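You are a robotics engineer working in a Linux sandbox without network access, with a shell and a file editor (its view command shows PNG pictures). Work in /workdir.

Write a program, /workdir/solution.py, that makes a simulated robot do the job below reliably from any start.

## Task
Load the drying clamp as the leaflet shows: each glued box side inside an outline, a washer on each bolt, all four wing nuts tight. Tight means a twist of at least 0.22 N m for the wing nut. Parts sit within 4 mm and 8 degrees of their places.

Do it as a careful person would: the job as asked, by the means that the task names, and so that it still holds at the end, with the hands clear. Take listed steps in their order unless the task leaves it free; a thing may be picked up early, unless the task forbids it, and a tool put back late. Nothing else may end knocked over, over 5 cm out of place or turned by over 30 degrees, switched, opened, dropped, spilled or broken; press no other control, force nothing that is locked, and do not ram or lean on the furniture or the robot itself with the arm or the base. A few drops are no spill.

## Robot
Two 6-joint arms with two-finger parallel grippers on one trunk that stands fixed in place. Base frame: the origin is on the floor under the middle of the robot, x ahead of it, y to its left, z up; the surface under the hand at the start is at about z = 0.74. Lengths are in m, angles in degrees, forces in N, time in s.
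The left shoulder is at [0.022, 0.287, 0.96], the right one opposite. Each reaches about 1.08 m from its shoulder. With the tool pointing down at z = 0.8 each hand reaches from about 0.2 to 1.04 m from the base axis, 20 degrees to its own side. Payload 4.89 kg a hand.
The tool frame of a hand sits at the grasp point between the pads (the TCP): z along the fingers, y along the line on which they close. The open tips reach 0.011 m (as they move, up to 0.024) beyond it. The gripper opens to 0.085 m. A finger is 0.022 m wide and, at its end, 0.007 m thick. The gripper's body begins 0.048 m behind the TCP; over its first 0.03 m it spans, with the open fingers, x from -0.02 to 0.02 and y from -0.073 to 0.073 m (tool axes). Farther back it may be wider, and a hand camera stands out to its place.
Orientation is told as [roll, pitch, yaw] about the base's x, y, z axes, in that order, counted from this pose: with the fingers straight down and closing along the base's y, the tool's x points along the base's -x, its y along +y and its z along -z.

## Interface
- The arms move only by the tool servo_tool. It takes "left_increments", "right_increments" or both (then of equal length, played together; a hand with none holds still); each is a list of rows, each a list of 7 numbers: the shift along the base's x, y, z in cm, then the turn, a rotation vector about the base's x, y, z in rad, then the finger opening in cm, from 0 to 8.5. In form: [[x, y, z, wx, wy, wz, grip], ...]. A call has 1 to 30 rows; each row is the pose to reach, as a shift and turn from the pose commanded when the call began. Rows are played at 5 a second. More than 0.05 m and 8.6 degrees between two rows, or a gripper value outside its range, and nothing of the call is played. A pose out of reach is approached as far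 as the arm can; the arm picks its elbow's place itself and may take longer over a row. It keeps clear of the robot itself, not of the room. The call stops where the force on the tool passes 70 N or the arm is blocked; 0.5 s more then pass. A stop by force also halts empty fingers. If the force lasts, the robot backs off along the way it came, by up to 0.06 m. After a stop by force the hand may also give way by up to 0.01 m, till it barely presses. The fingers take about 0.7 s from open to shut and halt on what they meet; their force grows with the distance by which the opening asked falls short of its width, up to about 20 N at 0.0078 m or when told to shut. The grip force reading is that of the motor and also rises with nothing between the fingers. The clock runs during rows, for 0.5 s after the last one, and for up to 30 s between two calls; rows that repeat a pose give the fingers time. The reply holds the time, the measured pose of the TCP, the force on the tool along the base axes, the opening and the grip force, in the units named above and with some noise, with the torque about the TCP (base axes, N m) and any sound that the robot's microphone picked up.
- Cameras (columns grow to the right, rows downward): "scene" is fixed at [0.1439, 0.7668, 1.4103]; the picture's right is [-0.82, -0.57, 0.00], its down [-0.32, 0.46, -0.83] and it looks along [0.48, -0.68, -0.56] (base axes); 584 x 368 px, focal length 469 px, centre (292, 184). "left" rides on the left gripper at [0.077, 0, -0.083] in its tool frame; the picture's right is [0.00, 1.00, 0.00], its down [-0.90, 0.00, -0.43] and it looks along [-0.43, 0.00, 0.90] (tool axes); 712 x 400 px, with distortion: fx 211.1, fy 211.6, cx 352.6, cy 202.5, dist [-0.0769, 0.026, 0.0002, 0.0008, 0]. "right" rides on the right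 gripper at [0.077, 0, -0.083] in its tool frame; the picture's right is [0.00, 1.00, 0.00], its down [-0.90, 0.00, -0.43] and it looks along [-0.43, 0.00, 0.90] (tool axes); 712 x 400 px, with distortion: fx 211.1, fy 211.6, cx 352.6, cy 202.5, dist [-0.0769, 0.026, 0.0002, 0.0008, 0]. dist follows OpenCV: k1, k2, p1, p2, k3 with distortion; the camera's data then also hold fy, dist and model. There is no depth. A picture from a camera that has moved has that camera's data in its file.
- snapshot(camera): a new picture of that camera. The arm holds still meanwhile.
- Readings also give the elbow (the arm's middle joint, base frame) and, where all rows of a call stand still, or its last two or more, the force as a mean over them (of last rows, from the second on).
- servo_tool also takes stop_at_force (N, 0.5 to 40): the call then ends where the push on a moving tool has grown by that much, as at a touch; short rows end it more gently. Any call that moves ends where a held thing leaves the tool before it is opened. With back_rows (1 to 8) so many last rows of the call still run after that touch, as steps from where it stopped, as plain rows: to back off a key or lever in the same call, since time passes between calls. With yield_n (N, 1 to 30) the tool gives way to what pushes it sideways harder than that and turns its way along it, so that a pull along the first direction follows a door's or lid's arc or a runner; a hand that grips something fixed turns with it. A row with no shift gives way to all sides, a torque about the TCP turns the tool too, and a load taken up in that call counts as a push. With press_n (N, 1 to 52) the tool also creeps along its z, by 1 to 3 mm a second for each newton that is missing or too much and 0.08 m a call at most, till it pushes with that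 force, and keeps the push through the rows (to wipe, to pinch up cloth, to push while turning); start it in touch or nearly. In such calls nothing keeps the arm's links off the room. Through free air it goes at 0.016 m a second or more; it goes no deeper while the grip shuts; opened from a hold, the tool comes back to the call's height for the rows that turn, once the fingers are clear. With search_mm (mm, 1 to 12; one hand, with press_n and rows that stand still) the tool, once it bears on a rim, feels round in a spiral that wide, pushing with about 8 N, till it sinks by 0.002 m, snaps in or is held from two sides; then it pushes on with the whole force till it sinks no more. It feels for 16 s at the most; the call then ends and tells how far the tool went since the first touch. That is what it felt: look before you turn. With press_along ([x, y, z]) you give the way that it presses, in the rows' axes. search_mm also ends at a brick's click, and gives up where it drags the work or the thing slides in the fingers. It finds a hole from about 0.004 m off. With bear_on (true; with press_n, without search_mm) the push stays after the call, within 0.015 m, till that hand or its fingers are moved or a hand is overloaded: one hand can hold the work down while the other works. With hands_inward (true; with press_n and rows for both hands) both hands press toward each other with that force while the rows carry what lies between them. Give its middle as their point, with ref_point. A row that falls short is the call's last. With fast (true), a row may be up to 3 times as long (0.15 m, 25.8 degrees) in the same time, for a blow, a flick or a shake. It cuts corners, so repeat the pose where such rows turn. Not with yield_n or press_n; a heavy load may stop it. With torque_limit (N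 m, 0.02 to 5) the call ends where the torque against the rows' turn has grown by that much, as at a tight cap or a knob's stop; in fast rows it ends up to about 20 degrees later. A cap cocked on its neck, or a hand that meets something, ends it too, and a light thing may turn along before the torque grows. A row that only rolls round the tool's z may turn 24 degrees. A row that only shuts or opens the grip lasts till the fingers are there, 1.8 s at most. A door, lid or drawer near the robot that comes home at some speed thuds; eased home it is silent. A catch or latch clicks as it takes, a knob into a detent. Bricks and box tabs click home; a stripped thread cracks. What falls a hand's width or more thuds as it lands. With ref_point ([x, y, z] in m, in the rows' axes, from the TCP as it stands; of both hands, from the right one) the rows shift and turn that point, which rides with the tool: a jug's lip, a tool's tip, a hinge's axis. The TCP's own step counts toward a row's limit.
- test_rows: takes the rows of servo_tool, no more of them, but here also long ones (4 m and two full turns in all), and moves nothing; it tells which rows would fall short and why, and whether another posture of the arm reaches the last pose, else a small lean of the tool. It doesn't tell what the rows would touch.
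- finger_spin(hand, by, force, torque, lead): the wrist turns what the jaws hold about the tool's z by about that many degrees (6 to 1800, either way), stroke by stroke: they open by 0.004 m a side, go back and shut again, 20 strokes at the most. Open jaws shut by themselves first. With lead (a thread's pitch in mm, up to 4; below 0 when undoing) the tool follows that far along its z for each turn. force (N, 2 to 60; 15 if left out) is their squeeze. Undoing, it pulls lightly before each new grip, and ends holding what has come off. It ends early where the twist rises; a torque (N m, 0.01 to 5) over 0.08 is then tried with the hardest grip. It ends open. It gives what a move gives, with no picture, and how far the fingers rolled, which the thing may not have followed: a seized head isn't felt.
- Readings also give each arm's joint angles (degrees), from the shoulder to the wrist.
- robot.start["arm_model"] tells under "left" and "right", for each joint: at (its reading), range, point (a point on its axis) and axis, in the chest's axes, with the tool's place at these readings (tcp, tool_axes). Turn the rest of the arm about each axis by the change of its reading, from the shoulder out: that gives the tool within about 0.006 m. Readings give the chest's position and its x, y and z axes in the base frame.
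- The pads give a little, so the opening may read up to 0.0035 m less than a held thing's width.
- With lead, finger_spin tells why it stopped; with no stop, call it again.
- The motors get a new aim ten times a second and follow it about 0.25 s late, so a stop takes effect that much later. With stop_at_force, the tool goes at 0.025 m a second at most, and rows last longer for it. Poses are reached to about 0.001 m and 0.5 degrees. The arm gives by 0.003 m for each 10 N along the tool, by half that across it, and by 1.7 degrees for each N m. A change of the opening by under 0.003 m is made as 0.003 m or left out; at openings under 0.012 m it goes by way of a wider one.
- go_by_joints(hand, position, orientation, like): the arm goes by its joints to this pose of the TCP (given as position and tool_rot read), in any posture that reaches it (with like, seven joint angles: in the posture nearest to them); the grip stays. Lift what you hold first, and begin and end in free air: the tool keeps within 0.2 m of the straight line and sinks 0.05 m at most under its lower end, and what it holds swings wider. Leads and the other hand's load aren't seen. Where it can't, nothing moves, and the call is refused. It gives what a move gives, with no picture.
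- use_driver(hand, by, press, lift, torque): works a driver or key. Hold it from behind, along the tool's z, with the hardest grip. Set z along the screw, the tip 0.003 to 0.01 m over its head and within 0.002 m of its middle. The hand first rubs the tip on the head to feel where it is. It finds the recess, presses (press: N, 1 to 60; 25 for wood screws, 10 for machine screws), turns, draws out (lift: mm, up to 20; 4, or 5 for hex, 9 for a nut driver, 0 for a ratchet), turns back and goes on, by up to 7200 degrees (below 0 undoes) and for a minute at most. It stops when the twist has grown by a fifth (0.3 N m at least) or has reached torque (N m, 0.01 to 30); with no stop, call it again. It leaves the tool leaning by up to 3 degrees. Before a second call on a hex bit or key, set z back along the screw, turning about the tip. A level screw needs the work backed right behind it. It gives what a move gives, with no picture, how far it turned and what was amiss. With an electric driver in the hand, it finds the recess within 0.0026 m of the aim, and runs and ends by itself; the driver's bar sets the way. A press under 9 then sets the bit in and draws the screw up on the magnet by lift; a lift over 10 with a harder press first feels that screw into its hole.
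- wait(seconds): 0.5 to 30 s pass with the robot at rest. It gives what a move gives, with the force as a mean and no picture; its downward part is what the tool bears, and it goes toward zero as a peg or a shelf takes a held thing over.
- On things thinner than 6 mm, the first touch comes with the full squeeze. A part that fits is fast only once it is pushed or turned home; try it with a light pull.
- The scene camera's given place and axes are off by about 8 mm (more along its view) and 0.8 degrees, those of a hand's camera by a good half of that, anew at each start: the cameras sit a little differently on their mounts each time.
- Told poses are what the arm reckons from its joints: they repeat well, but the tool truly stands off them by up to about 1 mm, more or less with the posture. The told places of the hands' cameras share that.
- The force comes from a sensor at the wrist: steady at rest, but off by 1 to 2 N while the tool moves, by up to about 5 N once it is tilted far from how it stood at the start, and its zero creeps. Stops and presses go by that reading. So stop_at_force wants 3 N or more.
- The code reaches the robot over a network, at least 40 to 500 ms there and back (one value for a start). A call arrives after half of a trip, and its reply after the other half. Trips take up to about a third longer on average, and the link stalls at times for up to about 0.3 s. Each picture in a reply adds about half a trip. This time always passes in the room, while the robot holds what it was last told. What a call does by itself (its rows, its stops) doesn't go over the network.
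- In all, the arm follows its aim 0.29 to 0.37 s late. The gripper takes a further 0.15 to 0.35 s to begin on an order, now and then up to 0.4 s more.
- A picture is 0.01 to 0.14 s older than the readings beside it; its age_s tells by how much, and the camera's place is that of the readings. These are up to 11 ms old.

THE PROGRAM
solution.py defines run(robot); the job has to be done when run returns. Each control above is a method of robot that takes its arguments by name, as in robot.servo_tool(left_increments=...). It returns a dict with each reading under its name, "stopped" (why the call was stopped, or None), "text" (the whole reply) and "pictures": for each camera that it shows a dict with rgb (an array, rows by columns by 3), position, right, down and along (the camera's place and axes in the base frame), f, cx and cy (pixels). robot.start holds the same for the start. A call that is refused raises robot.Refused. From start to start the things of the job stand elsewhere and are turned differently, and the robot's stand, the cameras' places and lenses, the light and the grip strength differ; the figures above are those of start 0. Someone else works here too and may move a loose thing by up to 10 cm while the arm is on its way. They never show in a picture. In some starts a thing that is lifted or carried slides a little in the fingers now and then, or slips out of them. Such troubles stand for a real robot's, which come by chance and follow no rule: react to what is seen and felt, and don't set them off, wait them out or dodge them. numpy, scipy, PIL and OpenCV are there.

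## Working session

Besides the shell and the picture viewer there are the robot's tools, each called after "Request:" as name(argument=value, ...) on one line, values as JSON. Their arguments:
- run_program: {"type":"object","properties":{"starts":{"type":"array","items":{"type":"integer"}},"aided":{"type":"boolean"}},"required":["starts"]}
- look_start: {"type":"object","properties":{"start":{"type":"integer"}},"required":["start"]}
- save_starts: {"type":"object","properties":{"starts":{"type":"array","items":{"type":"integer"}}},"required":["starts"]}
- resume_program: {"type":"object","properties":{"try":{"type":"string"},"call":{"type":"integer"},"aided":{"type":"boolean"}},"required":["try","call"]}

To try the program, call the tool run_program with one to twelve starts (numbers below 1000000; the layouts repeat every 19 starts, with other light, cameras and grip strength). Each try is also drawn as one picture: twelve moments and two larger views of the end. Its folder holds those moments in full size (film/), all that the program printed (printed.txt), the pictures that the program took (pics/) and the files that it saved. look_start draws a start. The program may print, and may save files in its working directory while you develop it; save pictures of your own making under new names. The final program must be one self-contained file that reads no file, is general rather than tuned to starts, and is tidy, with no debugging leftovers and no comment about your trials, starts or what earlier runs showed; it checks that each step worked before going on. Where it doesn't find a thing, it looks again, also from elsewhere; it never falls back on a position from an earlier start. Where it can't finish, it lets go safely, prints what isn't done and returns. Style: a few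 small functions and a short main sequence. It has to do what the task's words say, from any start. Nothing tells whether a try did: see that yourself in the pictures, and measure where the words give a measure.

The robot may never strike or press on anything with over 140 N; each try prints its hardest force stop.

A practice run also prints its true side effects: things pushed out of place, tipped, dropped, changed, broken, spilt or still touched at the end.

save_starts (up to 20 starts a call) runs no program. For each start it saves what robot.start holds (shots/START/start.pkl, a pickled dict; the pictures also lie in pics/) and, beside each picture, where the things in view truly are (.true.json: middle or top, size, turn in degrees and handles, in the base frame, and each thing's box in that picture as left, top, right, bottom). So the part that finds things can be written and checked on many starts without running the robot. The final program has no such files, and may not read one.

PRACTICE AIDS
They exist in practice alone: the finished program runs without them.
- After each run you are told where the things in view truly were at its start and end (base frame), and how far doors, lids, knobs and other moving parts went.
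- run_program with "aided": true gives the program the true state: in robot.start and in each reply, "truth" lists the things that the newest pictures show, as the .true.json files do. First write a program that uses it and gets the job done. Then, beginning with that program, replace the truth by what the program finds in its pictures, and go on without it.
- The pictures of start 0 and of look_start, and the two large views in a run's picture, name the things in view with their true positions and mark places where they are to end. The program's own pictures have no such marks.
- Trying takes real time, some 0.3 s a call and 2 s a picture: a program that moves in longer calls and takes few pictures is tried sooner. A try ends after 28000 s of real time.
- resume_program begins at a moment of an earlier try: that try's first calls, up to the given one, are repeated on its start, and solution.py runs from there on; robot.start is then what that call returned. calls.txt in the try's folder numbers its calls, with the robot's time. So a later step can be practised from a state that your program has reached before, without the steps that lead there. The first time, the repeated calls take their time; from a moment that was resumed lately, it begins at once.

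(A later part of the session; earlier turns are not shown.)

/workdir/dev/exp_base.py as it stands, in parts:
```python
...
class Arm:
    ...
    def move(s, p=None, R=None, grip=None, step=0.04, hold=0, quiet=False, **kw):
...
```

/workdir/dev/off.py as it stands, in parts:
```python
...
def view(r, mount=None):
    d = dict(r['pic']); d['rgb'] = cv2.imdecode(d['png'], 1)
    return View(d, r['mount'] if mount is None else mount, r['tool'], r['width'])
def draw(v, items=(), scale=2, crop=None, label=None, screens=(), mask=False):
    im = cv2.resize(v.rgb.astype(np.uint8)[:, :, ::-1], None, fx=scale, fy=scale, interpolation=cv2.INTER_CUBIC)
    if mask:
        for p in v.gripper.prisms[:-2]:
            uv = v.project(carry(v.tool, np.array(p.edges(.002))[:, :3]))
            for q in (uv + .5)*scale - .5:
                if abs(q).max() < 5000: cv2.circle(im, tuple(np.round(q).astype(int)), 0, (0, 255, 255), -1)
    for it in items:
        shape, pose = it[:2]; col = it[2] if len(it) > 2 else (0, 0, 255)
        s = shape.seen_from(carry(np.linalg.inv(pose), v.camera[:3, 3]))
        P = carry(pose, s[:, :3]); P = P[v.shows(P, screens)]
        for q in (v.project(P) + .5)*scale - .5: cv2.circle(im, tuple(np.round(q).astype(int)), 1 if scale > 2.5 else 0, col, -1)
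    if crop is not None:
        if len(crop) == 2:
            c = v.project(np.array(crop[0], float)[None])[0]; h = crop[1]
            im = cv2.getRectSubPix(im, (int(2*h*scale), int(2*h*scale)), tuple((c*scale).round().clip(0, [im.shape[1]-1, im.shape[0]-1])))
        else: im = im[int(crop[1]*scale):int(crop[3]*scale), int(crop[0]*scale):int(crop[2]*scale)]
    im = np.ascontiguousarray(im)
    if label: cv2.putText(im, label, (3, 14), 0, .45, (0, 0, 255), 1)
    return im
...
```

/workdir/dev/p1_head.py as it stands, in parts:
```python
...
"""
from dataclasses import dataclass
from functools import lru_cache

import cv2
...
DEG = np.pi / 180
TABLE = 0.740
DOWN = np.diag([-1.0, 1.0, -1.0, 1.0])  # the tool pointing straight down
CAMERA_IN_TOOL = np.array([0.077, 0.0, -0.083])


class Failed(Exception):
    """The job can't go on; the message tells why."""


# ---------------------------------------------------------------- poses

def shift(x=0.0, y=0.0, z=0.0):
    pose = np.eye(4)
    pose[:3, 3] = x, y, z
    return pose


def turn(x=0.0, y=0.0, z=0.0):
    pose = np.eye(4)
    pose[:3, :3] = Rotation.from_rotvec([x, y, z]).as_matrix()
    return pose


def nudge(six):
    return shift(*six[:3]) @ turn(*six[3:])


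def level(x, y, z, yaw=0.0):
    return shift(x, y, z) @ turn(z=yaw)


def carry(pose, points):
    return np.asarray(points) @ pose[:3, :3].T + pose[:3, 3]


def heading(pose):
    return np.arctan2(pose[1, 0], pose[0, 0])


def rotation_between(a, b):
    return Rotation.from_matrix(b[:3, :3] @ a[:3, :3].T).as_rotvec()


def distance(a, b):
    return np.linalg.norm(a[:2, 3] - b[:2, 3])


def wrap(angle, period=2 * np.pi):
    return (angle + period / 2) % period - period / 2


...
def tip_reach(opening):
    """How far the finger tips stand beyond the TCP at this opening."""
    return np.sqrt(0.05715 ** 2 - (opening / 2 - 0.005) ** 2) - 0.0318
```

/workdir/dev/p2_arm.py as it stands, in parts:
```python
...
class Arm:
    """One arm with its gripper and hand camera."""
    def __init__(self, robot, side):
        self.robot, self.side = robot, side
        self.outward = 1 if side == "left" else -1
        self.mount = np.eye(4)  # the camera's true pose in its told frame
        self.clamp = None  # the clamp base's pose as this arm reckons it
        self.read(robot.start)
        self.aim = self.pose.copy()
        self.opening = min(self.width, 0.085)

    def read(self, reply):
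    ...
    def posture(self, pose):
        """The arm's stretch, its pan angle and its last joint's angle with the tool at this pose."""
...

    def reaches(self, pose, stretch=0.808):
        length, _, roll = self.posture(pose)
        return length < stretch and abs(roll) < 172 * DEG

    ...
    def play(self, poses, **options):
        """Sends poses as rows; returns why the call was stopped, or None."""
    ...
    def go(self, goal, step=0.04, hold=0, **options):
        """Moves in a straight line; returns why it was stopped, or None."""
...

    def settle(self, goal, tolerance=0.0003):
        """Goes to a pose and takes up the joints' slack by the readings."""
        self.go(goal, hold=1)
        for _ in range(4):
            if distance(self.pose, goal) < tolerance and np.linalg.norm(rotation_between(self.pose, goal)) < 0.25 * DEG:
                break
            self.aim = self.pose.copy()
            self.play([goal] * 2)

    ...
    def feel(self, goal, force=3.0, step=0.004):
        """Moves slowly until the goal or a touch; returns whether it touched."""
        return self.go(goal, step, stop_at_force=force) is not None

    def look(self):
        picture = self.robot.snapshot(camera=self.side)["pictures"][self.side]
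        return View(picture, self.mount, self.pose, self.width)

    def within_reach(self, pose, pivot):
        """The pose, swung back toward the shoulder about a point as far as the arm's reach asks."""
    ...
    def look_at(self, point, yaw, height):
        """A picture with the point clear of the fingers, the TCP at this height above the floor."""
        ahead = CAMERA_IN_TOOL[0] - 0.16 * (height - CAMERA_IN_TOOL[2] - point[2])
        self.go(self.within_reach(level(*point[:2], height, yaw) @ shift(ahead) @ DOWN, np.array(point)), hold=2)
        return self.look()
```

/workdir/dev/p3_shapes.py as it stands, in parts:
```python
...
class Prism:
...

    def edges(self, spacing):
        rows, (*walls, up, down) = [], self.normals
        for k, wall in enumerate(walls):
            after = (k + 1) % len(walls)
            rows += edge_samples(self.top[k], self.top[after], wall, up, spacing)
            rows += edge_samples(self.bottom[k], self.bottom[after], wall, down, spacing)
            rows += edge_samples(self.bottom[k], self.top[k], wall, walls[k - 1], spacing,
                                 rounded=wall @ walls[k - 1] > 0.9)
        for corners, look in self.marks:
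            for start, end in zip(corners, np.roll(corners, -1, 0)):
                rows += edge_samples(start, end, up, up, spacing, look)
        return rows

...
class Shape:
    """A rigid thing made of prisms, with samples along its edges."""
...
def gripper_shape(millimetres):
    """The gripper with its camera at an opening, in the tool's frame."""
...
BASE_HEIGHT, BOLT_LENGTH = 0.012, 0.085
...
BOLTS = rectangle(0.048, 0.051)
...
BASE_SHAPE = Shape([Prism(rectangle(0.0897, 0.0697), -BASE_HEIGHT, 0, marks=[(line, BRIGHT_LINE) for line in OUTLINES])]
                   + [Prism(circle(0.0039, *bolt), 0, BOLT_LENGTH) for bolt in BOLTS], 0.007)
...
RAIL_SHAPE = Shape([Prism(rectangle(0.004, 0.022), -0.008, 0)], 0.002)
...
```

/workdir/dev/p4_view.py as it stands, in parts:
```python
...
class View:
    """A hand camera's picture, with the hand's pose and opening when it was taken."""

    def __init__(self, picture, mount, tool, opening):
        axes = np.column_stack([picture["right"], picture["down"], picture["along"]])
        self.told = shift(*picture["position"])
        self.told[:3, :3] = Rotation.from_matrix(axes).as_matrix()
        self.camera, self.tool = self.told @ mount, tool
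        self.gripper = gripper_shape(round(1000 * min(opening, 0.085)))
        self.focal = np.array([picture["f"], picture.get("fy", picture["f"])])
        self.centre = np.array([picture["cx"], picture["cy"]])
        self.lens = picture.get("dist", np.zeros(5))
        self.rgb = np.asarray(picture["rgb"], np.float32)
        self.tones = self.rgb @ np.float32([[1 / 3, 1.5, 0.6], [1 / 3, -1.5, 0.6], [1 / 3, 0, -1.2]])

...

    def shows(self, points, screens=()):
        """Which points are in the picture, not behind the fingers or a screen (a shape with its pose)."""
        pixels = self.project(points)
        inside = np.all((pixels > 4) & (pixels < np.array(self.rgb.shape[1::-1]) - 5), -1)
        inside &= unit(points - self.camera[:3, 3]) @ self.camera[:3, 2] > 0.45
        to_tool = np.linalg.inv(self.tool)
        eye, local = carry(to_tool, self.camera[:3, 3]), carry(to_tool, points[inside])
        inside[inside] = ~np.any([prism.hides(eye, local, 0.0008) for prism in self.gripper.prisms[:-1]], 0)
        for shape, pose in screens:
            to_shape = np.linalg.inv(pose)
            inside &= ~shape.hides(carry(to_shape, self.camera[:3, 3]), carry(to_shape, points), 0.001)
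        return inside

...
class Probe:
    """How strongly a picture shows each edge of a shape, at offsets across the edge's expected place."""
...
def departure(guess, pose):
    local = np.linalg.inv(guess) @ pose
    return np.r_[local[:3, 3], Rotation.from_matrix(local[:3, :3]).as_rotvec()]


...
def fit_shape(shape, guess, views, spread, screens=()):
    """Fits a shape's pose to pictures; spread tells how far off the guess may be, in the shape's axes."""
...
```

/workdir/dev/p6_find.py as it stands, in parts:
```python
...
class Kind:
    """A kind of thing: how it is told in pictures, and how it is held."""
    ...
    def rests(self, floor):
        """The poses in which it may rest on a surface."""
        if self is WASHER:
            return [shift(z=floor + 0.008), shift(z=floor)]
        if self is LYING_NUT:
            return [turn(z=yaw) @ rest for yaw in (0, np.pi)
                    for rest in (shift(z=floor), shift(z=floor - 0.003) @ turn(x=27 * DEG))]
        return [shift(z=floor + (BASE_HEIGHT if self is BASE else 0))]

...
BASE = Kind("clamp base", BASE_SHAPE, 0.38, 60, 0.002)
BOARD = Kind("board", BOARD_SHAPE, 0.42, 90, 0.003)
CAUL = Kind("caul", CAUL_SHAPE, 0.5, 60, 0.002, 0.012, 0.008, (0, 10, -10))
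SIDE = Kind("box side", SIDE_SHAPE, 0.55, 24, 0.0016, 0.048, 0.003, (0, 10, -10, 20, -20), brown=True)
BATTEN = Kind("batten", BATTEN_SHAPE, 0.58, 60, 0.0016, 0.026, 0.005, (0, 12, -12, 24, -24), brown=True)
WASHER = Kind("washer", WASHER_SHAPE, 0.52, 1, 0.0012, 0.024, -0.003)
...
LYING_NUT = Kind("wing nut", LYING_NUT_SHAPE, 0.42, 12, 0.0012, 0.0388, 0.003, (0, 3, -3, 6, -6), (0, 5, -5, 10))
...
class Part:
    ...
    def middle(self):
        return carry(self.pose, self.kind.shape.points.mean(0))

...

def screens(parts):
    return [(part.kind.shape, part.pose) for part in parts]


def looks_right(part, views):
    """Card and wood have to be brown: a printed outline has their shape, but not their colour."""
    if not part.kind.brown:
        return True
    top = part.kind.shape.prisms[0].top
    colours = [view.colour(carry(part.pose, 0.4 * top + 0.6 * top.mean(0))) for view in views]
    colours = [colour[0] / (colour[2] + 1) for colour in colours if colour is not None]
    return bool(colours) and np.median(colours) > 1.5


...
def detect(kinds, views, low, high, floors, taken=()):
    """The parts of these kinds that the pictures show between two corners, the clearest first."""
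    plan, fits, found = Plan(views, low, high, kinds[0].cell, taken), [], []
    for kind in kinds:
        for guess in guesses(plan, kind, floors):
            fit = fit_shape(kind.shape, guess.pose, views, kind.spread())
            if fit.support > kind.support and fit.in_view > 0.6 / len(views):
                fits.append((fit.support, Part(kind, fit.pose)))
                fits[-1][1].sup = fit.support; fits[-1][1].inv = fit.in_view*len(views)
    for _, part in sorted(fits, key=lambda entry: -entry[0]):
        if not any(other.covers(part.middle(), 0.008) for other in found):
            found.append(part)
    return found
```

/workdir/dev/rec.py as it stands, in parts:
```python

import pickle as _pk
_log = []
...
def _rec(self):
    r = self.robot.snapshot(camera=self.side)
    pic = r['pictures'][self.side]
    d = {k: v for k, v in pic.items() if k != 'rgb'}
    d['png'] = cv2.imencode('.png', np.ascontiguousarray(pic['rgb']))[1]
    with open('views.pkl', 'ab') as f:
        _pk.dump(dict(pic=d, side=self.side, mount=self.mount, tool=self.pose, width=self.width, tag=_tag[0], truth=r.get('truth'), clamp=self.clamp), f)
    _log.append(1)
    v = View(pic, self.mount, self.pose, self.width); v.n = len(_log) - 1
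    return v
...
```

```bash
sort /tmp/a.txt /tmp/b.txt | paste /tmp/c.txt -
```

```text
18 L56/3#3 N56/3#0 L49/3#10 5.5	18 N57/6#0 L56/6#0 L51/6#1 N48/6#3 8.7
19 N62/3#0 L57/1#15 L57/3#3 L54/3#5 5.1	19 N62/6#0 L57/4#3 L52/6#7 L51/6#6 8.4
20 L55/3#0 L54/3#3 L51/1#21 N48/3#0 4.9	20 L56/5#0 L52/6#3 8.1
21 L67/3#3 L64/2#0 L62/2#6 4.7	21 L64/5#0 L61/5#6 L60/5#3 N49/5#0 8.1
22 L66/2#0 L66/3#3 L58/3#5 L57/2#15 4.9	22 L62/5#0 L61/6#2 L59/5#3 L50/6#12 8.8
23 L68/3#0 L67/3#4 L67/1#2 N53/2#17 L43/1#10 4.8	23 L68/6#0 L68/4#4 L62/5#3 N54/5#1 8.2
24 N63/2#0 L59/3#0 L58/1#17 L47/2#6 4.7	24 N61/5#0 L61/4#4 L57/6#0 L55/5#6 8.0
25 L72/3#6 L68/2#16 N60/3#0 L59/3#1 5.0	25 L68/6#0 L66/5#4 N56/6#0 8.4
26 L67/1#0 N66/3#5 L65/2#1 L60/3#5 4.7	26 L62/5#0 L59/4#2 N56/6#0 L54/6#4 8.1
27 L70/2#2 L63/3#0 L61/2#11 L58/2#1 4.7	27 L66/5#0 L63/5#2 L61/5#3 L56/6#7 8.1
28 L66/3#1 L56/3#4 L55/3#0 5.2	28 L65/6#0 L58/6#1 N56/7#0 L47/6#4 8.6
29 L61/3#2 L59/3#0 L58/3#4 L54/3#3 5.2	29 L60/6#1 L56/6#2 L52/6#0 L51/6#3 8.6
30 L61/3#4 L57/1#3 L54/3#10 N48/3#0 4.7	30 L66/4#3 L58/6#11 L56/6#0 N44/6#2 8.7
31 L60/2#0 L56/2#3 L55/2#12 L54/3#8 4.9	31 L59/5#0 L58/5#7 L57/5#2 L53/6#10 8.7
32 L64/3#0 N61/2#0 N57/2#1 L46/2#9 4.7	32 N62/5#1 N56/4#0 L55/6#5 L52/5#6 8.3
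33 L66/3#0 L62/3#7 N56/3#0 L48/3#5 5.4	33 L63/6#0 L60/6#2 L54/6#3 N48/6#0 8.7
34 L56/3#0 L54/3#4 N54/3#0 N48/2#2 5.2	34 L53/6#0 L51/6#1 N51/5#0 N46/6#2 8.8
35 L63/1#1 L59/3#0 L59/3#6 N54/3#7 5.0	35 L64/6#0 L60/5#5 L58/5#2 N53/6#1 8.4
36 L61/3#8 L59/3#0 N53/3#0 N44/3#7 5.0	36 L59/6#0 L54/6#3 N51/6#0 N49/6#2 9.4
```

```bash
cd /workdir/dev; python3 - <<'E'
s=open('p1_head.py').read()
s=s.replace('''class Failed(Exception):
    """The job can't go on; the message tells why."""
''','''class Failed(Exception):
    """The job can't go on; the message tells why."""


class Mishap(Failed):
    """A step went wrong in a way that a new look and a new try may mend."""
''').replace('from dataclasses import dataclass\nfrom functools import lru_cache\n','from copy import copy\nfrom dataclasses import dataclass\nfrom functools import lru_cache\nfrom itertools import product\n')
s=s.replace('TABLE = 0.740\n','TABLE = 0.740\nTRANSIT = TABLE + 0.155  # a height of the TCP at which fingers and load pass over the bolts\n')
s=s.replace('''def rotation_between''','''def slant(pose):
    """The angle by which a frame's z is off the vertical."""
    return np.arccos(min(1.0, abs(pose[2, 2])))


def rotation_between''')
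open('p1_head.py','w').write(s)

s=open('p2_arm.py').read()
s=s.replace('''        self.clamp = None  # the clamp base's pose as this arm reckons it
''','''        self.clamp = None  # the clamp base's pose as this arm reckons it
        self.held = None  # the part in the fingers, posed in the tool's frame
''')
s=s.replace('stretch=0.808','stretch=0.810')
s=s.replace('''    def settle(self, goal, tolerance=0.0003):
        """Goes to a pose and takes up the joints' slack by the readings."""
        self.go(goal, hold=1)
''','''    def move(self, goal, step=0.04, hold=0):
        """Moves through free air."""
        stopped = self.go(goal, step, hold)
        if stopped:
            raise Mishap(f"the {self.side} arm was stopped: {stopped}")

    def raised(self, pose):
        """The pose at the transit height or over it, drawn in toward the shoulder as far as the reach asks."""
        pose, pan = shift(z=max(0, TRANSIT - pose[2, 3])) @ pose, self.posture(pose)[1]
        while self.posture(pose)[0] > 0.81 and pose[0, 3] > 0.5:
            pose = shift(-0.002 * np.cos(pan), -0.002 * np.sin(pan)) @ pose
        return pose

    def rise(self):
        if self.aim[2, 3] < TRANSIT - 0.003:
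            self.move(shift(z=min(0.03, TRANSIT - self.aim[2, 3])) @ self.aim, 0.012)
            self.move(self.raised(self.aim))

    def travel(self, goal):
        """Goes up, and across to above the goal."""
        self.rise()
        self.move(self.raised(goal), hold=1)

    def park(self):
        self.travel(level(0.4, 0.42 * self.outward, 1.0) @ DOWN)

    def settle(self, goal, tolerance=0.0003):
        """Goes to a pose and takes up the joints' slack by the readings."""
        self.move(goal, 0.015, hold=1)
''')
s=s.replace('''        self.go(self.within_reach(level(*point[:2], height, yaw) @ shift(ahead) @ DOWN, np.array(point)), hold=2)
''','''        self.rise()
        self.move(self.within_reach(level(*point[:2], height, yaw) @ shift(ahead) @ DOWN, np.array(point)), hold=2)
''')
s=s.replace('''        return self.go(goal, step, stop_at_force=force) is not None
''','''        stopped = self.go(goal, step, stop_at_force=force)
        if self.held and self.width < self.held.kind.width - 0.006:
            raise Mishap(f"the {self.held.kind.name} slipped out of the fingers")
        return stopped is not None
''')
s=s.replace('return View(picture, self.mount, self.pose, self.width)','return View(picture, self.mount, self.pose, self.width, self.held)')
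open('p2_arm.py','w').write(s)

s=open('p3_shapes.py').read()
s=s.replace('''    def edges(self, spacing):
''','''    def moved(self, pose):
        prism = copy(self)
        prism.bottom, prism.top = carry(pose, self.bottom), carry(pose, self.top)
        prism.marks = [(carry(pose, corners), look) for corners, look in self.marks]
        prism.normals = self.normals @ pose[:3, :3].T
        prism.offsets = self.offsets + prism.normals @ pose[:3, 3]
        return prism

    def edges(self, spacing):
''')
open('p3_shapes.py','w').write(s)

s=open('p4_view.py').read()
s=s.replace('def __init__(self, picture, mount, tool, opening):','def __init__(self, picture, mount, tool, opening, held):')
s=s.replace('''self.told @ mount, tool
''','''self.told @ mount, tool
        self.load = [(held.kind.shape, tool @ held.pose)] if held else []
''')
s=s.replace('''    def shows(self, points, screens=()):
        """Which points are in the picture, not behind the fingers or a screen (a shape with its pose)."""''','''    def shows(self, points):
        """Which points are in the picture, not behind the fingers or what they hold."""''').replace('for shape, pose in screens:','for shape, pose in self.load:')
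s=s.replace(', screens=()','').replace(', screens)',')')
open('p4_view.py','w').write(s)

s=open('p6_find.py').read()
a=s.index('def screens('); b=s.index('def looks_right')
s=s[:a]+s[b:]
s=s.replace("                fits[-1][1].sup = fit.support; fits[-1][1].inv = fit.in_view*len(views)\n","")
open('p6_find.py','w').write(s)

s=open('rec.py').read()
s=s.replace("clamp=self.clamp)","clamp=self.clamp, held=(self.held.kind.name, self.held.kind is LYING_NUT, self.held.pose) if self.held else None)").replace("v = View(pic, self.mount, self.pose, self.width)","v = View(pic, self.mount, self.pose, self.width, self.held)")
s=s.replace("_tag[0], truth","_tag[0] or sys._getframe(1).f_code.co_name + '<' + sys._getframe(2).f_code.co_name, truth").replace('import pickle as _pk','import pickle as _pk, sys')
s+='''def six(d): return np.round(np.asarray(d)*np.r_[[1e3]*3, [1/DEG]*3], 1).tolist()
def note(*a): print('#%d' % len(_log), *[np.round(x, 3).tolist() if isinstance(x, (float, np.ndarray)) else x for x in a])
'''
open('rec.py','w').write(s)
s=open('off.py').read()
s=s.replace("r['tool'], r['width'])","r['tool'], r['width'], None)").replace("v.shows(P, screens)","v.shows(P)")
open('off.py','w').write(s)
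E
cat > p5_calib.py <<'E'
def fit_mount(views, guesses, top):
    """The camera's true place on its mount and the base's pose, from pictures of the base and its felt top."""
    base = level(*np.median([guess[:2, 3] for guess in guesses], 0), top, heading(guesses[0]))
    guesses = [guess @ turn(z=np.pi * (guess[:3, 0] @ base[:3, 0] < 0)) for guess in guesses]
    probes = [Probe(view, BASE_SHAPE, guess, 2) for view, guess in zip(views, guesses)]
    peaks = [probe.peaks() for probe in probes]

    def misfit(x):
        pose, mount = base @ nudge(x[6:]), nudge(x[:6])
        return np.hstack([(probe.offsets(pose, probe.view.told @ mount) - offsets) * np.sqrt(trust)
                          for probe, (offsets, trust) in zip(probes, peaks)])

    x = np.zeros(12)
    for scale in (10, 1, 0.5, 0.3, 0.3, 0.3):
        weights = 1 / np.sqrt(1 + (misfit(x) / scale) ** 2)
        x = least_squares(lambda x: np.r_[weights * misfit(x), x[8] / 1e-5, x[9:11] / 0.001], x, x_scale=1e-3).x
    return nudge(x[:6]), base @ nudge(x[6:])


E
cat > p7_scene.py <<'E'


# ---------------------------------------------------------------- keeping track of the table

SURVEY_SPOTS = [(-0.24, 0.30), (-0.15, 0.16), (-0.06, 0.34), (0.03, 0.18), (0.12, 0.32)]  # from the clamp, outward
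CALIBRATION_VIEWS = [(-135, 0.05), (-45, -0.05), (45, 0.05), (135, -0.05)]  # yaw, and how far the base is off centre


class Job:
    """The two arms and what is known of the things on the table."""

    def __init__(self, robot):
        self.arms = [Arm(robot, "left"), Arm(robot, "right")]
        self.boards, self.loose = [], []
        self.stack = []  # the parts loaded so far, posed in the base's frame
        self.surveys = 0

    def take_turn(self, arm):
        """Gets the other arm out of the way."""
        for other in self.arms:
            if other is not arm and (other.pose[0, 3] > 0.41 or other.pose[1, 3] * other.outward < 0.4):
                other.park()
        return arm

    def nearer_arm(self, point):
        return self.arms[int(point[1] < self.arms[0].clamp[1, 3] - 0.03)]

    def clamp_kind(self):
        """The base with all that is loaded on it, as one thing."""
        prisms = [prism.moved(part.pose) for part in self.stack for prism in part.kind.shape.prisms]
        return Clamp("clamp", Shape(BASE_SHAPE.prisms + prisms, 0.007), 0.38, 60, 0.002)

    def obstacles(self, arm):
        return self.boards + self.loose + [Part(BASE, arm.clamp)] + [Part(part.kind, arm.clamp @ part.pose)
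                                                                     for part in self.stack]


def find_clamp(job, arm):
    """The clamp's rough pose, from high above."""
    kind = job.clamp_kind()
    for x, y in ((0.72, -0.03), (0.60, 0.08), (0.82, -0.12), (0.82, 0.10), (0.58, -0.15)):
        view = arm.look_at([x, y, TABLE], 0, 1.0)
        found = detect([kind], [view], (x - 0.2, y - 0.25), (x + 0.2, y + 0.25), TABLE + np.array([-0.008, 0, 0.008]))
        if found:
            return found[0].pose
    raise Failed("the clamp's base was not found")


def circle_clamp(arm, pose):
    """Pictures of the clamp from four sides."""
    pan = arm.posture(level(*pose[:3, 3]) @ DOWN)[1]
    return [arm.look_at(carry(level(*pose[:3, 3], pan + yaw * DEG), [0, aside, 0]), pan + yaw * DEG, TRANSIT)
            for yaw, aside in CALIBRATION_VIEWS]


def touch_base(arm, pose):
    """The height of the base's top, felt with shut fingers."""
    pan = arm.posture(level(*pose[:3, 3]) @ DOWN)[1]
    tool = level(*pose[:2, 3], TABLE + BASE_HEIGHT + tip_reach(0), pan + wrap(heading(pose) - pan, np.pi / 2)) @ DOWN
    arm.opening = 0.0
    arm.travel(tool)
    touched = arm.feel(shift(z=0.008) @ tool, 6) or arm.feel(shift(z=-0.008) @ tool, step=0.002)
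    top = arm.pose[2, 3] - tip_reach(0)
    arm.rise()
    arm.opening = 0.085
    if not touched or top > TABLE + BASE_HEIGHT + 0.007:
        raise Mishap("the clamp's base was not felt where it was seen")
    return top


def calibrate(job, arm):
    """Measures the base and, by it, how the arm's camera sits on its mount."""
    rough = find_clamp(job, job.take_turn(arm))
    views, guesses = [], []
    for view in circle_clamp(arm, rough):
        found = detect([BASE], [view], rough[:2, 3] - 0.04, rough[:2, 3] + 0.04, TABLE + np.array([-0.008, 0, 0.008]))
        if found:
            views.append(view)
            guesses.append(found[0].pose)
    if len(views) < 3:
        raise Mishap("the clamp's base was not seen from enough sides")
    top = touch_base(arm, fit_mount(views, guesses, TABLE + BASE_HEIGHT)[1])
    mount, base = fit_mount(views, guesses, top)
    for view in views:
        view.camera = view.told @ mount
    if fit_shape(BASE_SHAPE, base, views, ON_TABLE / 4).support < 0.45:
        raise Mishap("the pictures of the clamp's base disagree")
    other = job.arms[0].clamp
    arm.mount, arm.clamp = mount, base @ turn(z=np.pi * (other is not None and other[:3, 0] @ base[:3, 0] < 0))
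    note('calibrated', arm.side, six(departure(np.eye(4), mount)), arm.clamp[:3, 3], heading(arm.clamp) / DEG, len(views))


def clamp_has_moved(job, arm, view):
    fit = fit_shape(job.clamp_kind().shape, arm.clamp, [view], ON_TABLE)
    note('clamp', fit.support, fit.in_view, six(departure(arm.clamp, fit.pose))[:2], six(departure(arm.clamp, fit.pose))[5])
    change = carry(fit.pose, BASE_SHAPE.points) - carry(arm.clamp, BASE_SHAPE.points)
    return fit.in_view > 0.1 and (fit.support < 0.3 or np.linalg.norm(change, axis=1).max() > 0.002)


def relocate_clamp(job, arm):
    """Measures the clamp anew after it has been moved."""
    rough = find_clamp(job, arm)
    rough = level(*rough[:2, 3], arm.clamp[2, 3], heading(arm.clamp) + wrap(heading(rough) - heading(arm.clamp), np.pi))
    fit = fit_shape(job.clamp_kind().shape, rough, circle_clamp(arm, rough), 2 * ON_TABLE)
    if fit.support < 0.38:
        raise Mishap("the clamp was not seen clearly")
    change = fit.pose @ np.linalg.inv(arm.clamp)
    for each in job.arms:
        each.clamp = change @ each.clamp


def rail_direction(washer, views):
    """The washer's pose, turned so that the fingers close across the rail under it."""
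    poses = [washer @ turn(z=angle) for angle in np.arange(0, 180, 7.5) * DEG]
    return max(poses, key=lambda pose: sum(Probe(view, RAIL_SHAPE, pose, 2).peaks()[1].sum() for view in views))


def survey(job, arm, groups):
    """Looks over an arm's half of the table for these groups of kinds; each time from slightly other spots."""
    job.take_turn(arm)
    job.surveys += 1
    aside = 0.04 * np.array([np.cos(2.4 * job.surveys), np.sin(2.4 * job.surveys), 0])
    centre, table = arm.clamp[:3, 3], arm.clamp[2, 3] - BASE_HEIGHT - 0.001
    arm.opening = 0.085
    views = [arm.look_at(centre + aside + [x, y * arm.outward, 0], 0, TRANSIT + 0.02) for x, y in SURVEY_SPOTS]
    low, high = np.sort(centre[:2] + np.array([[-0.38, -0.08], [0.30, 0.58]]) * [1, arm.outward], 0)
    if not any(job.nearer_arm(board.middle()) is arm for board in job.boards):
        job.boards += detect([BOARD], views, low, high, [table])[:1]
    for kinds in groups:
        job.loose = [part for part in job.loose if part.kind not in kinds or job.nearer_arm(part.middle()) is not arm]
        taken = [part for part in job.obstacles(arm) if part.kind is not BOARD]
        for part in detect(kinds, views, low, high, [table, table + 0.006], taken):
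            if part.kind is WASHER:
                part.pose = rail_direction(part.pose, views)
            job.loose.append(part)
            note('found', part.kind.name, part.pose[:3, 3], round(heading(part.pose) / DEG), round(slant(part.pose) / DEG))
E
python3 - <<'E'
s=open('/workdir/dev/p7_scene.py').read()
s=s.replace('Clamp("clamp"','Kind(BASE.name').replace('''CALIBRATION_VIEWS = ''','''ON_TABLE = np.array([0.002, 0.002, 1e-5, 1e-5, 1e-5, 0.02])  # how far the clamp's pose may be off
CALIBRATION_VIEWS = ''')
open('/workdir/dev/p7_scene.py','w').write(s)
s=open('/workdir/dev/p6_find.py').read()
s=s.replace('BASE_HEIGHT if self is BASE else 0','BASE_HEIGHT if self.name == BASE.name else 0')
open('/workdir/dev/p6_find.py','w').write(s)
E
cat > p8_handle.py <<'E'


# ---------------------------------------------------------------- picking up and putting down

FINGER_ROOM = 0.005  # beside a part, as the open fingers come down
IN_HAND = np.array([0.0004, 0.002, 0.0012, 0.05, 0.015, 0.015])  # how far a held part may be off, in its own axes
SPIRAL = [0.0005 * np.sqrt(k) * np.array([np.cos(2.4 * k), np.sin(2.4 * k)]) for k in range(14)]


def clearance(tool, opening, obstacles):
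    """How much room the gripper has at a pose, beyond the margin that each obstacle asks for."""
    gripper = gripper_shape(round(1000 * opening))
    points = carry(tool, gripper.points)
    room = points[:, 2].min() - TABLE - 0.0005
    for part in obstacles:
        shape, to_part = part.kind.shape, np.linalg.inv(part.pose)
        if distance(part.pose, tool) < 0.15 + abs(shape.points).max() + 0.2 * np.sin(slant(tool)):
            gap = min(shape.gap(carry(to_part, points)).min(),
                      gripper.gap(carry(np.linalg.inv(to_part @ tool), shape.points)).min())
            room = min(room, gap - (0.001 if part.kind is BOARD else 0.002))
    return room


def grips(part):
    """Ways to hold a part, the handiest first: their cost, the tool's pose in the part's frame, and a lean to it."""
    kind, ways = part.kind, []
    yaws = {LYING_NUT: (90,), WASHER: (90, -90, 75, -75, 105, -105)}.get(kind, (90, -90))
    rolls = (0, 3, -3, 6, -6) if kind in (CAUL, SIDE, BATTEN) else (0,)
    for yaw, along, pitch, roll, lift in product(yaws, kind.shifts, kind.pitches, rolls, (0, 1.5, 3)):
        tips = shift(0, along / 1000, kind.tips + lift / 1000) @ turn(z=yaw * DEG) @ turn(y=pitch * DEG) @ DOWN
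        back = shift(z=-tip_reach(kind.width))
        cost = abs(along) / 2 + abs(pitch) / 2 + 2 * abs(roll) + 3 * lift + abs(abs(yaw) - 90) / 2
        ways.append((cost, tips @ back, np.linalg.inv(back) @ turn(x=roll * DEG) @ back))
    return sorted(ways, key=lambda way: way[0])


def reachable(arm, tool, rise):
    return arm.reaches(tool) and arm.reaches(shift(z=rise) @ tool)


def choose_place(job, arm, held, places):
    """The place to which the arm can bring a part held so with the least turn of its wrist, or None."""
    tools = [(place, place @ np.linalg.inv(held.pose)) for place in places]
    for place, tool in sorted(tools, key=lambda entry: abs(arm.posture(entry[1])[2])):
        over_bolts = arm.clamp[2, 3] + BOLT_LENGTH + 0.008 - place[2, 3]
        if reachable(arm, tool, over_bolts) and clearance(tool, held.kind.width + 0.008, job.obstacles(arm)) > -0.001:
            return place
    return None


def plan_grasp(job, arm, part, fits):
    """The cheapest grip with room round it whose hold fits what is to come: its cost, the grip and its lean."""
    others, best = [other for other in job.obstacles(arm) if other is not part], None
    for cost, grip, lean in grips(part):
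        tool = part.pose @ grip @ lean
        if best and cost >= best[0]:
            break
        if reachable(arm, tool, 0.03):
            room = min(clearance(tool, part.kind.width + 2 * FINGER_ROOM, others),
                       part.kind.shape.gap(carry(grip @ lean, gripper_shape(round(1000 * part.kind.width) + 10).points)).min() - 0.001)
            cost += 10000 * max(0, -room) + abs(arm.posture(tool)[2])
            if room > -0.003 and (not best or cost < best[0]) and fits(Part(part.kind, np.linalg.inv(grip))):
                best = cost, grip, lean
    return best


def confirm(part, views):
    """Brings a part's pose up to date from close pictures."""
    fit = fit_shape(part.kind.shape, part.pose, views, part.kind.spread() / len(views))
    note('confirm', part.kind.name, fit.support, fit.in_view, six(departure(part.pose, fit.pose)), fit.pose[2, 3])
    if fit.support < part.kind.support - 0.05 or not looks_right(Part(part.kind, fit.pose), views):
        raise Mishap(f"a {part.kind.name} is not where it was")
    part.pose = fit.pose
    if slant(fit.pose) < 2.5 * DEG:
        part.pose = level(*fit.pose[:3, 3], heading(fit.pose))


def pick(job, arm, part, grip, lean):
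    kind = part.kind
    job.take_turn(arm).opening = 0.085
    job.loose.remove(part)
    views = [arm.look_at(part.middle(), heading(part.pose @ grip @ DOWN), TRANSIT)]
    confirm(part, views)
    arm.opening = kind.width + 2 * FINGER_ROOM
    arm.travel(part.pose @ grip @ lean)
    if arm.feel(shift(z=0.03) @ part.pose @ grip @ lean, 6):
        raise Mishap(f"something is in the way over a {kind.name}")
    arm.play([arm.aim] * 2)
    confirm(part, views + [arm.look()])
    tool = part.pose @ grip @ lean
    arm.settle(shift(z=0.02) @ tool)
    if arm.feel(tool, step=0.003):
        arm.move(shift(z=0.001) @ arm.aim, hold=1)
    short = arm.pose[2, 3] - tool[2, 3]
    if short > 0.0045:
        raise Mishap(f"the fingers met something beside a {kind.name}")
    arm.grip(max(0.0, kind.width - 0.012))
    note('picked', kind.name, 'short', short * 1e3, 'width', arm.width * 1e3, arm.force)
    if abs(arm.width - kind.width + 0.001) > 0.0035:
        raise Mishap(f"the fingers missed a {kind.name}")
    arm.held = Part(kind, np.linalg.inv(shift(z=short) @ grip))
    arm.rise()


def measure_hold(arm):
    """Looks how the part lies in the fingers; returns the picture."""
    view, kind = arm.look(), arm.held.kind
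    view.load = []
    for spread in (IN_HAND, IN_HAND * [1, 3, 3, 4, 2, 2]):
        fit = fit_shape(kind.shape, arm.pose @ arm.held.pose, [view], spread)
        note('hold', kind.name, fit.support, fit.in_view, six(departure(arm.pose @ arm.held.pose, fit.pose)), arm.width * 1e3)
        if fit.support > kind.support - 0.1:
            arm.held = Part(kind, np.linalg.inv(arm.pose) @ fit.pose)
            view.load = [(kind.shape, fit.pose)]
            return view
    raise Mishap(f"the {kind.name} is not seen in the fingers")


def let_go(arm):
    arm.grip(min(0.085, arm.held.kind.width + 0.008))
    arm.held = None
    arm.rise()


def hover(job, arm, places):
    """Holds the part just over the bolts above one of its places (in the base's frame); returns that place."""
    for _ in range(4):
        place = choose_place(job, arm, arm.held, [arm.clamp @ place for place in places])
        if place is None:
            raise Mishap(f"the {arm.held.kind.name} can't be brought to its place as it is held")
        over = level(*place[:2, 3], arm.clamp[2, 3] + BOLT_LENGTH + 0.006, heading(place))
        if distance(arm.pose @ arm.held.pose, over) > 0.01:
            arm.travel(over @ np.linalg.inv(arm.held.pose))
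        arm.settle(over @ np.linalg.inv(arm.held.pose))
        before = arm.held.pose
        if clamp_has_moved(job, arm, measure_hold(arm)):
            relocate_clamp(job, arm)
        elif abs(departure(before, arm.held.pose)[:3]).max() < 0.002:
            return place
    raise Mishap(f"the {arm.held.kind.name} doesn't stay put in the fingers")


def tool_for(arm, place, z, aside=(0, 0)):
    """The tool's pose that holds the part level over a place, at a height."""
    return level(*(place[:2, 3] + aside), z, heading(place)) @ np.linalg.inv(arm.held.pose)


def slip_over_bolts(arm, place):
    """Feels the part's holes over the bolts' tips."""
    tips = arm.clamp[2, 3] + BOLT_LENGTH
    for aside in SPIRAL:
        arm.settle(tool_for(arm, place, tips + 0.003, aside))
        if not arm.feel(tool_for(arm, place, tips - 0.007, aside), step=0.002):
            note('over', aside * 1e3, arm.force)
            return aside
        note('rim', aside * 1e3, ((arm.pose @ arm.held.pose)[2, 3] - tips) * 1e3, arm.force, arm.torque)
    raise Mishap(f"the {arm.held.kind.name} doesn't go over the bolts")


def put(job, arm, places):
    """Sets the held part down at one of its places and looks that it lies there."""
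    kind = arm.held.kind
    place = hover(job, arm, places)
    aside = (0, 0) if kind is SIDE else slip_over_bolts(arm, place)
    if not arm.feel(tool_for(arm, place, place[2, 3] + 0.006, aside), 7):
        arm.feel(tool_for(arm, place, place[2, 3] - 0.004, aside), step=0.002)
    short = (arm.pose @ arm.held.pose)[2, 3] - place[2, 3]
    note('put', kind.name, short * 1e3, arm.force, arm.torque)
    if short > (0.008 if kind is WASHER else 0.003):
        raise Mishap(f"the {kind.name} doesn't go down to its place")
    let_go(arm)
    arm.opening = 0.085
    fit = fit_shape(kind.shape, place, [arm.look_at(place[:3, 3], heading(arm.pose @ DOWN), TRANSIT)], kind.spread() / 2)
    off = departure(place, fit.pose)
    note('lies', kind.name, fit.support, fit.in_view, six(off))
    if fit.support < 0.35 or np.hypot(*off[:2]) > 0.003 or abs(off[5]) > 5 * DEG:
        raise Mishap(f"the {kind.name} doesn't lie at its place")
    job.stack.append(Part(kind, np.linalg.inv(arm.clamp) @ place @ nudge(off * [1, 1, 0, 0, 0, 1])))
E
cat > p9_main.py <<'E'


# ---------------------------------------------------------------- the job

def leaflet():
    """The parts in the leaflet's order, each with the poses in the base's frame at which it lies right."""
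    steps, z = [], 0.0
    for kind in (SIDE, CAUL, SIDE, CAUL, SIDE, CAUL, BATTEN, WASHER):
        spots = {CAUL: [(0, 0)], WASHER: BOLTS}.get(kind, [(0.048, 0), (-0.048, 0)])
        yaws = np.arange(0, 360, 15 if kind is WASHER else 180) * DEG
        steps += [(kind, [level(*spot, z, yaw) for yaw in yaws]) for spot in spots]
        z += kind.shape.prisms[0].top[0, 2]
    return steps


def load(job, kind, places):
    plans = []
    for part in job.loose:
        if part.kind is kind:
            arm = job.nearer_arm(part.middle())
            fits = lambda held: choose_place(job, arm, held, [arm.clamp @ place for place in places]) is not None
            plan = plan_grasp(job, arm, part, fits)
            if plan:
                plans.append((*plan, arm, part))
    cost, grip, lean, arm, part = min(plans, key=lambda plan: plan[0])
    note('plan', kind.name, part.pose[:3, 3], cost, [round(p[0], 1) for p in plans])
    pick(job, arm, part, grip, lean)
    put(job, arm, places)


def run(robot):
    job = Job(robot)
    for arm in job.arms:
        calibrate(job, arm)
    for arm in job.arms[::-1]:
        survey(job, arm, [[CAUL], [BATTEN], [SIDE], [WASHER]])
    for kind, places in leaflet():
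        load(job, kind, places)
    for arm in job.arms:
        arm.park()
E
./build.sh rec.py; python3 -m pyflakes ../solution.py 2>&1 | head
```

```text
python3.13: No module named pyflakes
```

Request:
run_program(starts=[19])

```text
start 19: the program crashed; ended at 324 s after 151 calls; force stops 0; side effects: clamp caul2 is still touched; picture: runs/012_start19/film.png
truly, at the start (base frame, m): drying clamp base middle [0.678, 0.011, 0.788], turned -180.0 degrees; glued box side middle [0.655, -0.161, 0.752], turned -10.0 degrees; glued box side middle [0.575, -0.361, 0.752], turned -157.0 degrees; white caul middle [0.797, 0.398, 0.754], turned 33.0 degrees; glued box side middle [0.651, -0.278, 0.752], turned -90.0 degrees; glued box side middle [0.556, -0.278, 0.752], turned -90.0 degrees; white caul middle [0.603, 0.34, 0.754], turned -90.0 degrees; glued box side middle [0.666, -0.385, 0.752], turned 88.0 degrees; glued box side middle [0.499, -0.437, 0.749], turned 2.0 degrees; white caul middle [0.771, -0.22, 0.754], turned -90.0 degrees; beech batten middle [0.763, 0.22, 0.755], turned -90.0 degrees; beech batten middle [0.763, 0.164, 0.755], turned -90.0 degrees; washer middle [0.748, -0.34, 0.755], turned -90.0 degrees; washer middle [0.748, -0.392, 0.755], turned -90.0 degrees; washer middle [0.803, -0.34, 0.755], turned -90.0 degrees; washer middle [0.803, -0.392, 0.755], turned -90.0 degrees
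truly, at the end (base frame, m): drying clamp base middle [0.678, 0.011, 0.788], turned -180.0 degrees; glued box side middle [0.655, -0.161, 0.752], turned -10.0 degrees; glued box side middle [0.575, -0.361, 0.752], turned -157.0 degrees; white caul middle [0.797, 0.398, 0.754], turned 33.0 degrees; glued box side middle [0.63, 0.01, 0.76], turned 0.0 degrees; glued box side middle [0.726, 0.011, 0.76], turned 1.0 degrees; white caul middle [0.603, 0.34, 0.754], turned -90.0 degrees; glued box side middle [0.666, -0.385, 0.752], turned 88.0 degrees; glued box side middle [0.499, -0.437, 0.749], turned 2.0 degrees; white caul middle [0.557, 0.069, 0.87], turned 73.0 degrees; beech batten middle [0.763, 0.22, 0.755], turned -90.0 degrees; beech batten middle [0.763, 0.164, 0.755], turned -90.0 degrees; washer middle [0.748, -0.34, 0.755], turned -90.0 degrees; washer middle [0.748, -0.392, 0.755], turned -90.0 degrees; washer middle [0.803, -0.34, 0.755], turned -90.0 degrees; washer middle [0.803, -0.392, 0.755], turned -90.0 degrees
r [0.865, -0.178, 0.75] 157 1
#20 found caul [0.602, 0.342, 0.746] 90 0
#20 found caul [0.796, 0.4, 0.746] 33 0
#20 found batten [0.762, 0.166, 0.744] 90 1
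#20 found batten [0.762, 0.222, 0.744] 90 1
#20 plan box side [0.651, -0.278, 0.745] 0.013 [np.float64(0.0), np.float64(1.2), np.float64(1.0), np.float64(1.2), np.float64(0.0), np.float64(0.1)]
#21 confirm box side 0.893 1.0 [0.1, 0.2, -0.0, 0.1, -0.6, -0.2] 0.744
#22 confirm box side 0.861 1.0 [0.0, -0.0, 0.7, 0.2, -0.4, 0.1] 0.745
#22 picked box side short 0.765 width 48.1 [0.3, 0.2, 0.8]
#23 hold box side 0.84 0.821 [-0.3, 0.2, -0.2, -0.1, -0.3, 0.0] 48.1
#23 clamp 0.561 0.692 [-0.3, -0.4] -0.5
#23 put box side 0.62 [-0.3, 0.4, 1.4] [-0.07, -0.05, 0.02]
#24 lies box side 0.801 1.0 [-0.6, 0.7, 0.5, 0.6, -0.3, 0.3]
#24 plan box side [0.556, -0.278, 0.744] 0.017 [np.float64(1.2), np.float64(1.0), np.float64(1.2), np.float64(0.0), np.float64(0.1)]
#25 confirm box side 0.896 1.0 [-0.0, 0.3, -0.2, 0.2, 0.5, 0.0] 0.744
#26 confirm box side 0.875 1.0 [-0.1, -0.1, 0.8, 0.2, 0.2, -0.1] 0.745
#26 picked box side short -0.69 width 48.1 [-0.9, 0.3, -0.3]
#27 hold box side 0.839 0.821 [-0.4, 1.5, 0.0, -0.0, 0.1, 0.1] 48.1
#27 clamp 0.592 0.721 [0.3, -0.3] 0.3
#27 put box side 0.447 [-0.4, -0.4, 1.0] [0.05, -0.07, 0.04]
#28 lies box side 0.734 1.0 [-0.2, -0.1, -0.3, 0.3, 0.0, 0.3]
#28 plan caul [0.771, -0.22, 0.746] 0.092 [np.float64(0.1), np.float64(0.1), np.float64(1.1)]
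#29 confirm caul 0.883 1.0 [0.4, -0.2, -0.0, 0.2, -0.0, 0.0] 0.746
#30 confirm caul 0.886 0.867 [-0.0, 0.1, 0.2, -0.0, -0.1, -0.0] 0.746
#30 picked caul short 0.002 width 12.1 [-0.2, -0.1, 0.8]
#31 hold caul 0.851 0.64 [-0.5, 1.0, 0.3, -0.2, -0.1, -0.1] 12.1
#31 clamp 0.459 0.133 [0.3, 1.1] 1.0
Traceback (most recent call last):
  File "solution.py", line 1019, in run
    load(job, kind, places)
    ~~~~^^^^^^^^^^^^^^^^^^^
  File "solution.py", line 1009, in load
    put(job, arm, places)
    ~~~^^^^^^^^^^^^^^^^^^
  File "solution.py", line 966, in put
    place = hover(job, arm, places)
  File "solution.py", line 940, in hover
    relocate_clamp(job, arm)
    ~~~~~~~~~~~~~~^^^^^^^^^^
  File "solution.py", line 773, in relocate_clamp
    raise Mishap("the clamp was not seen clearly")
<run_path>.Mishap: the clamp was not seen clearly
```

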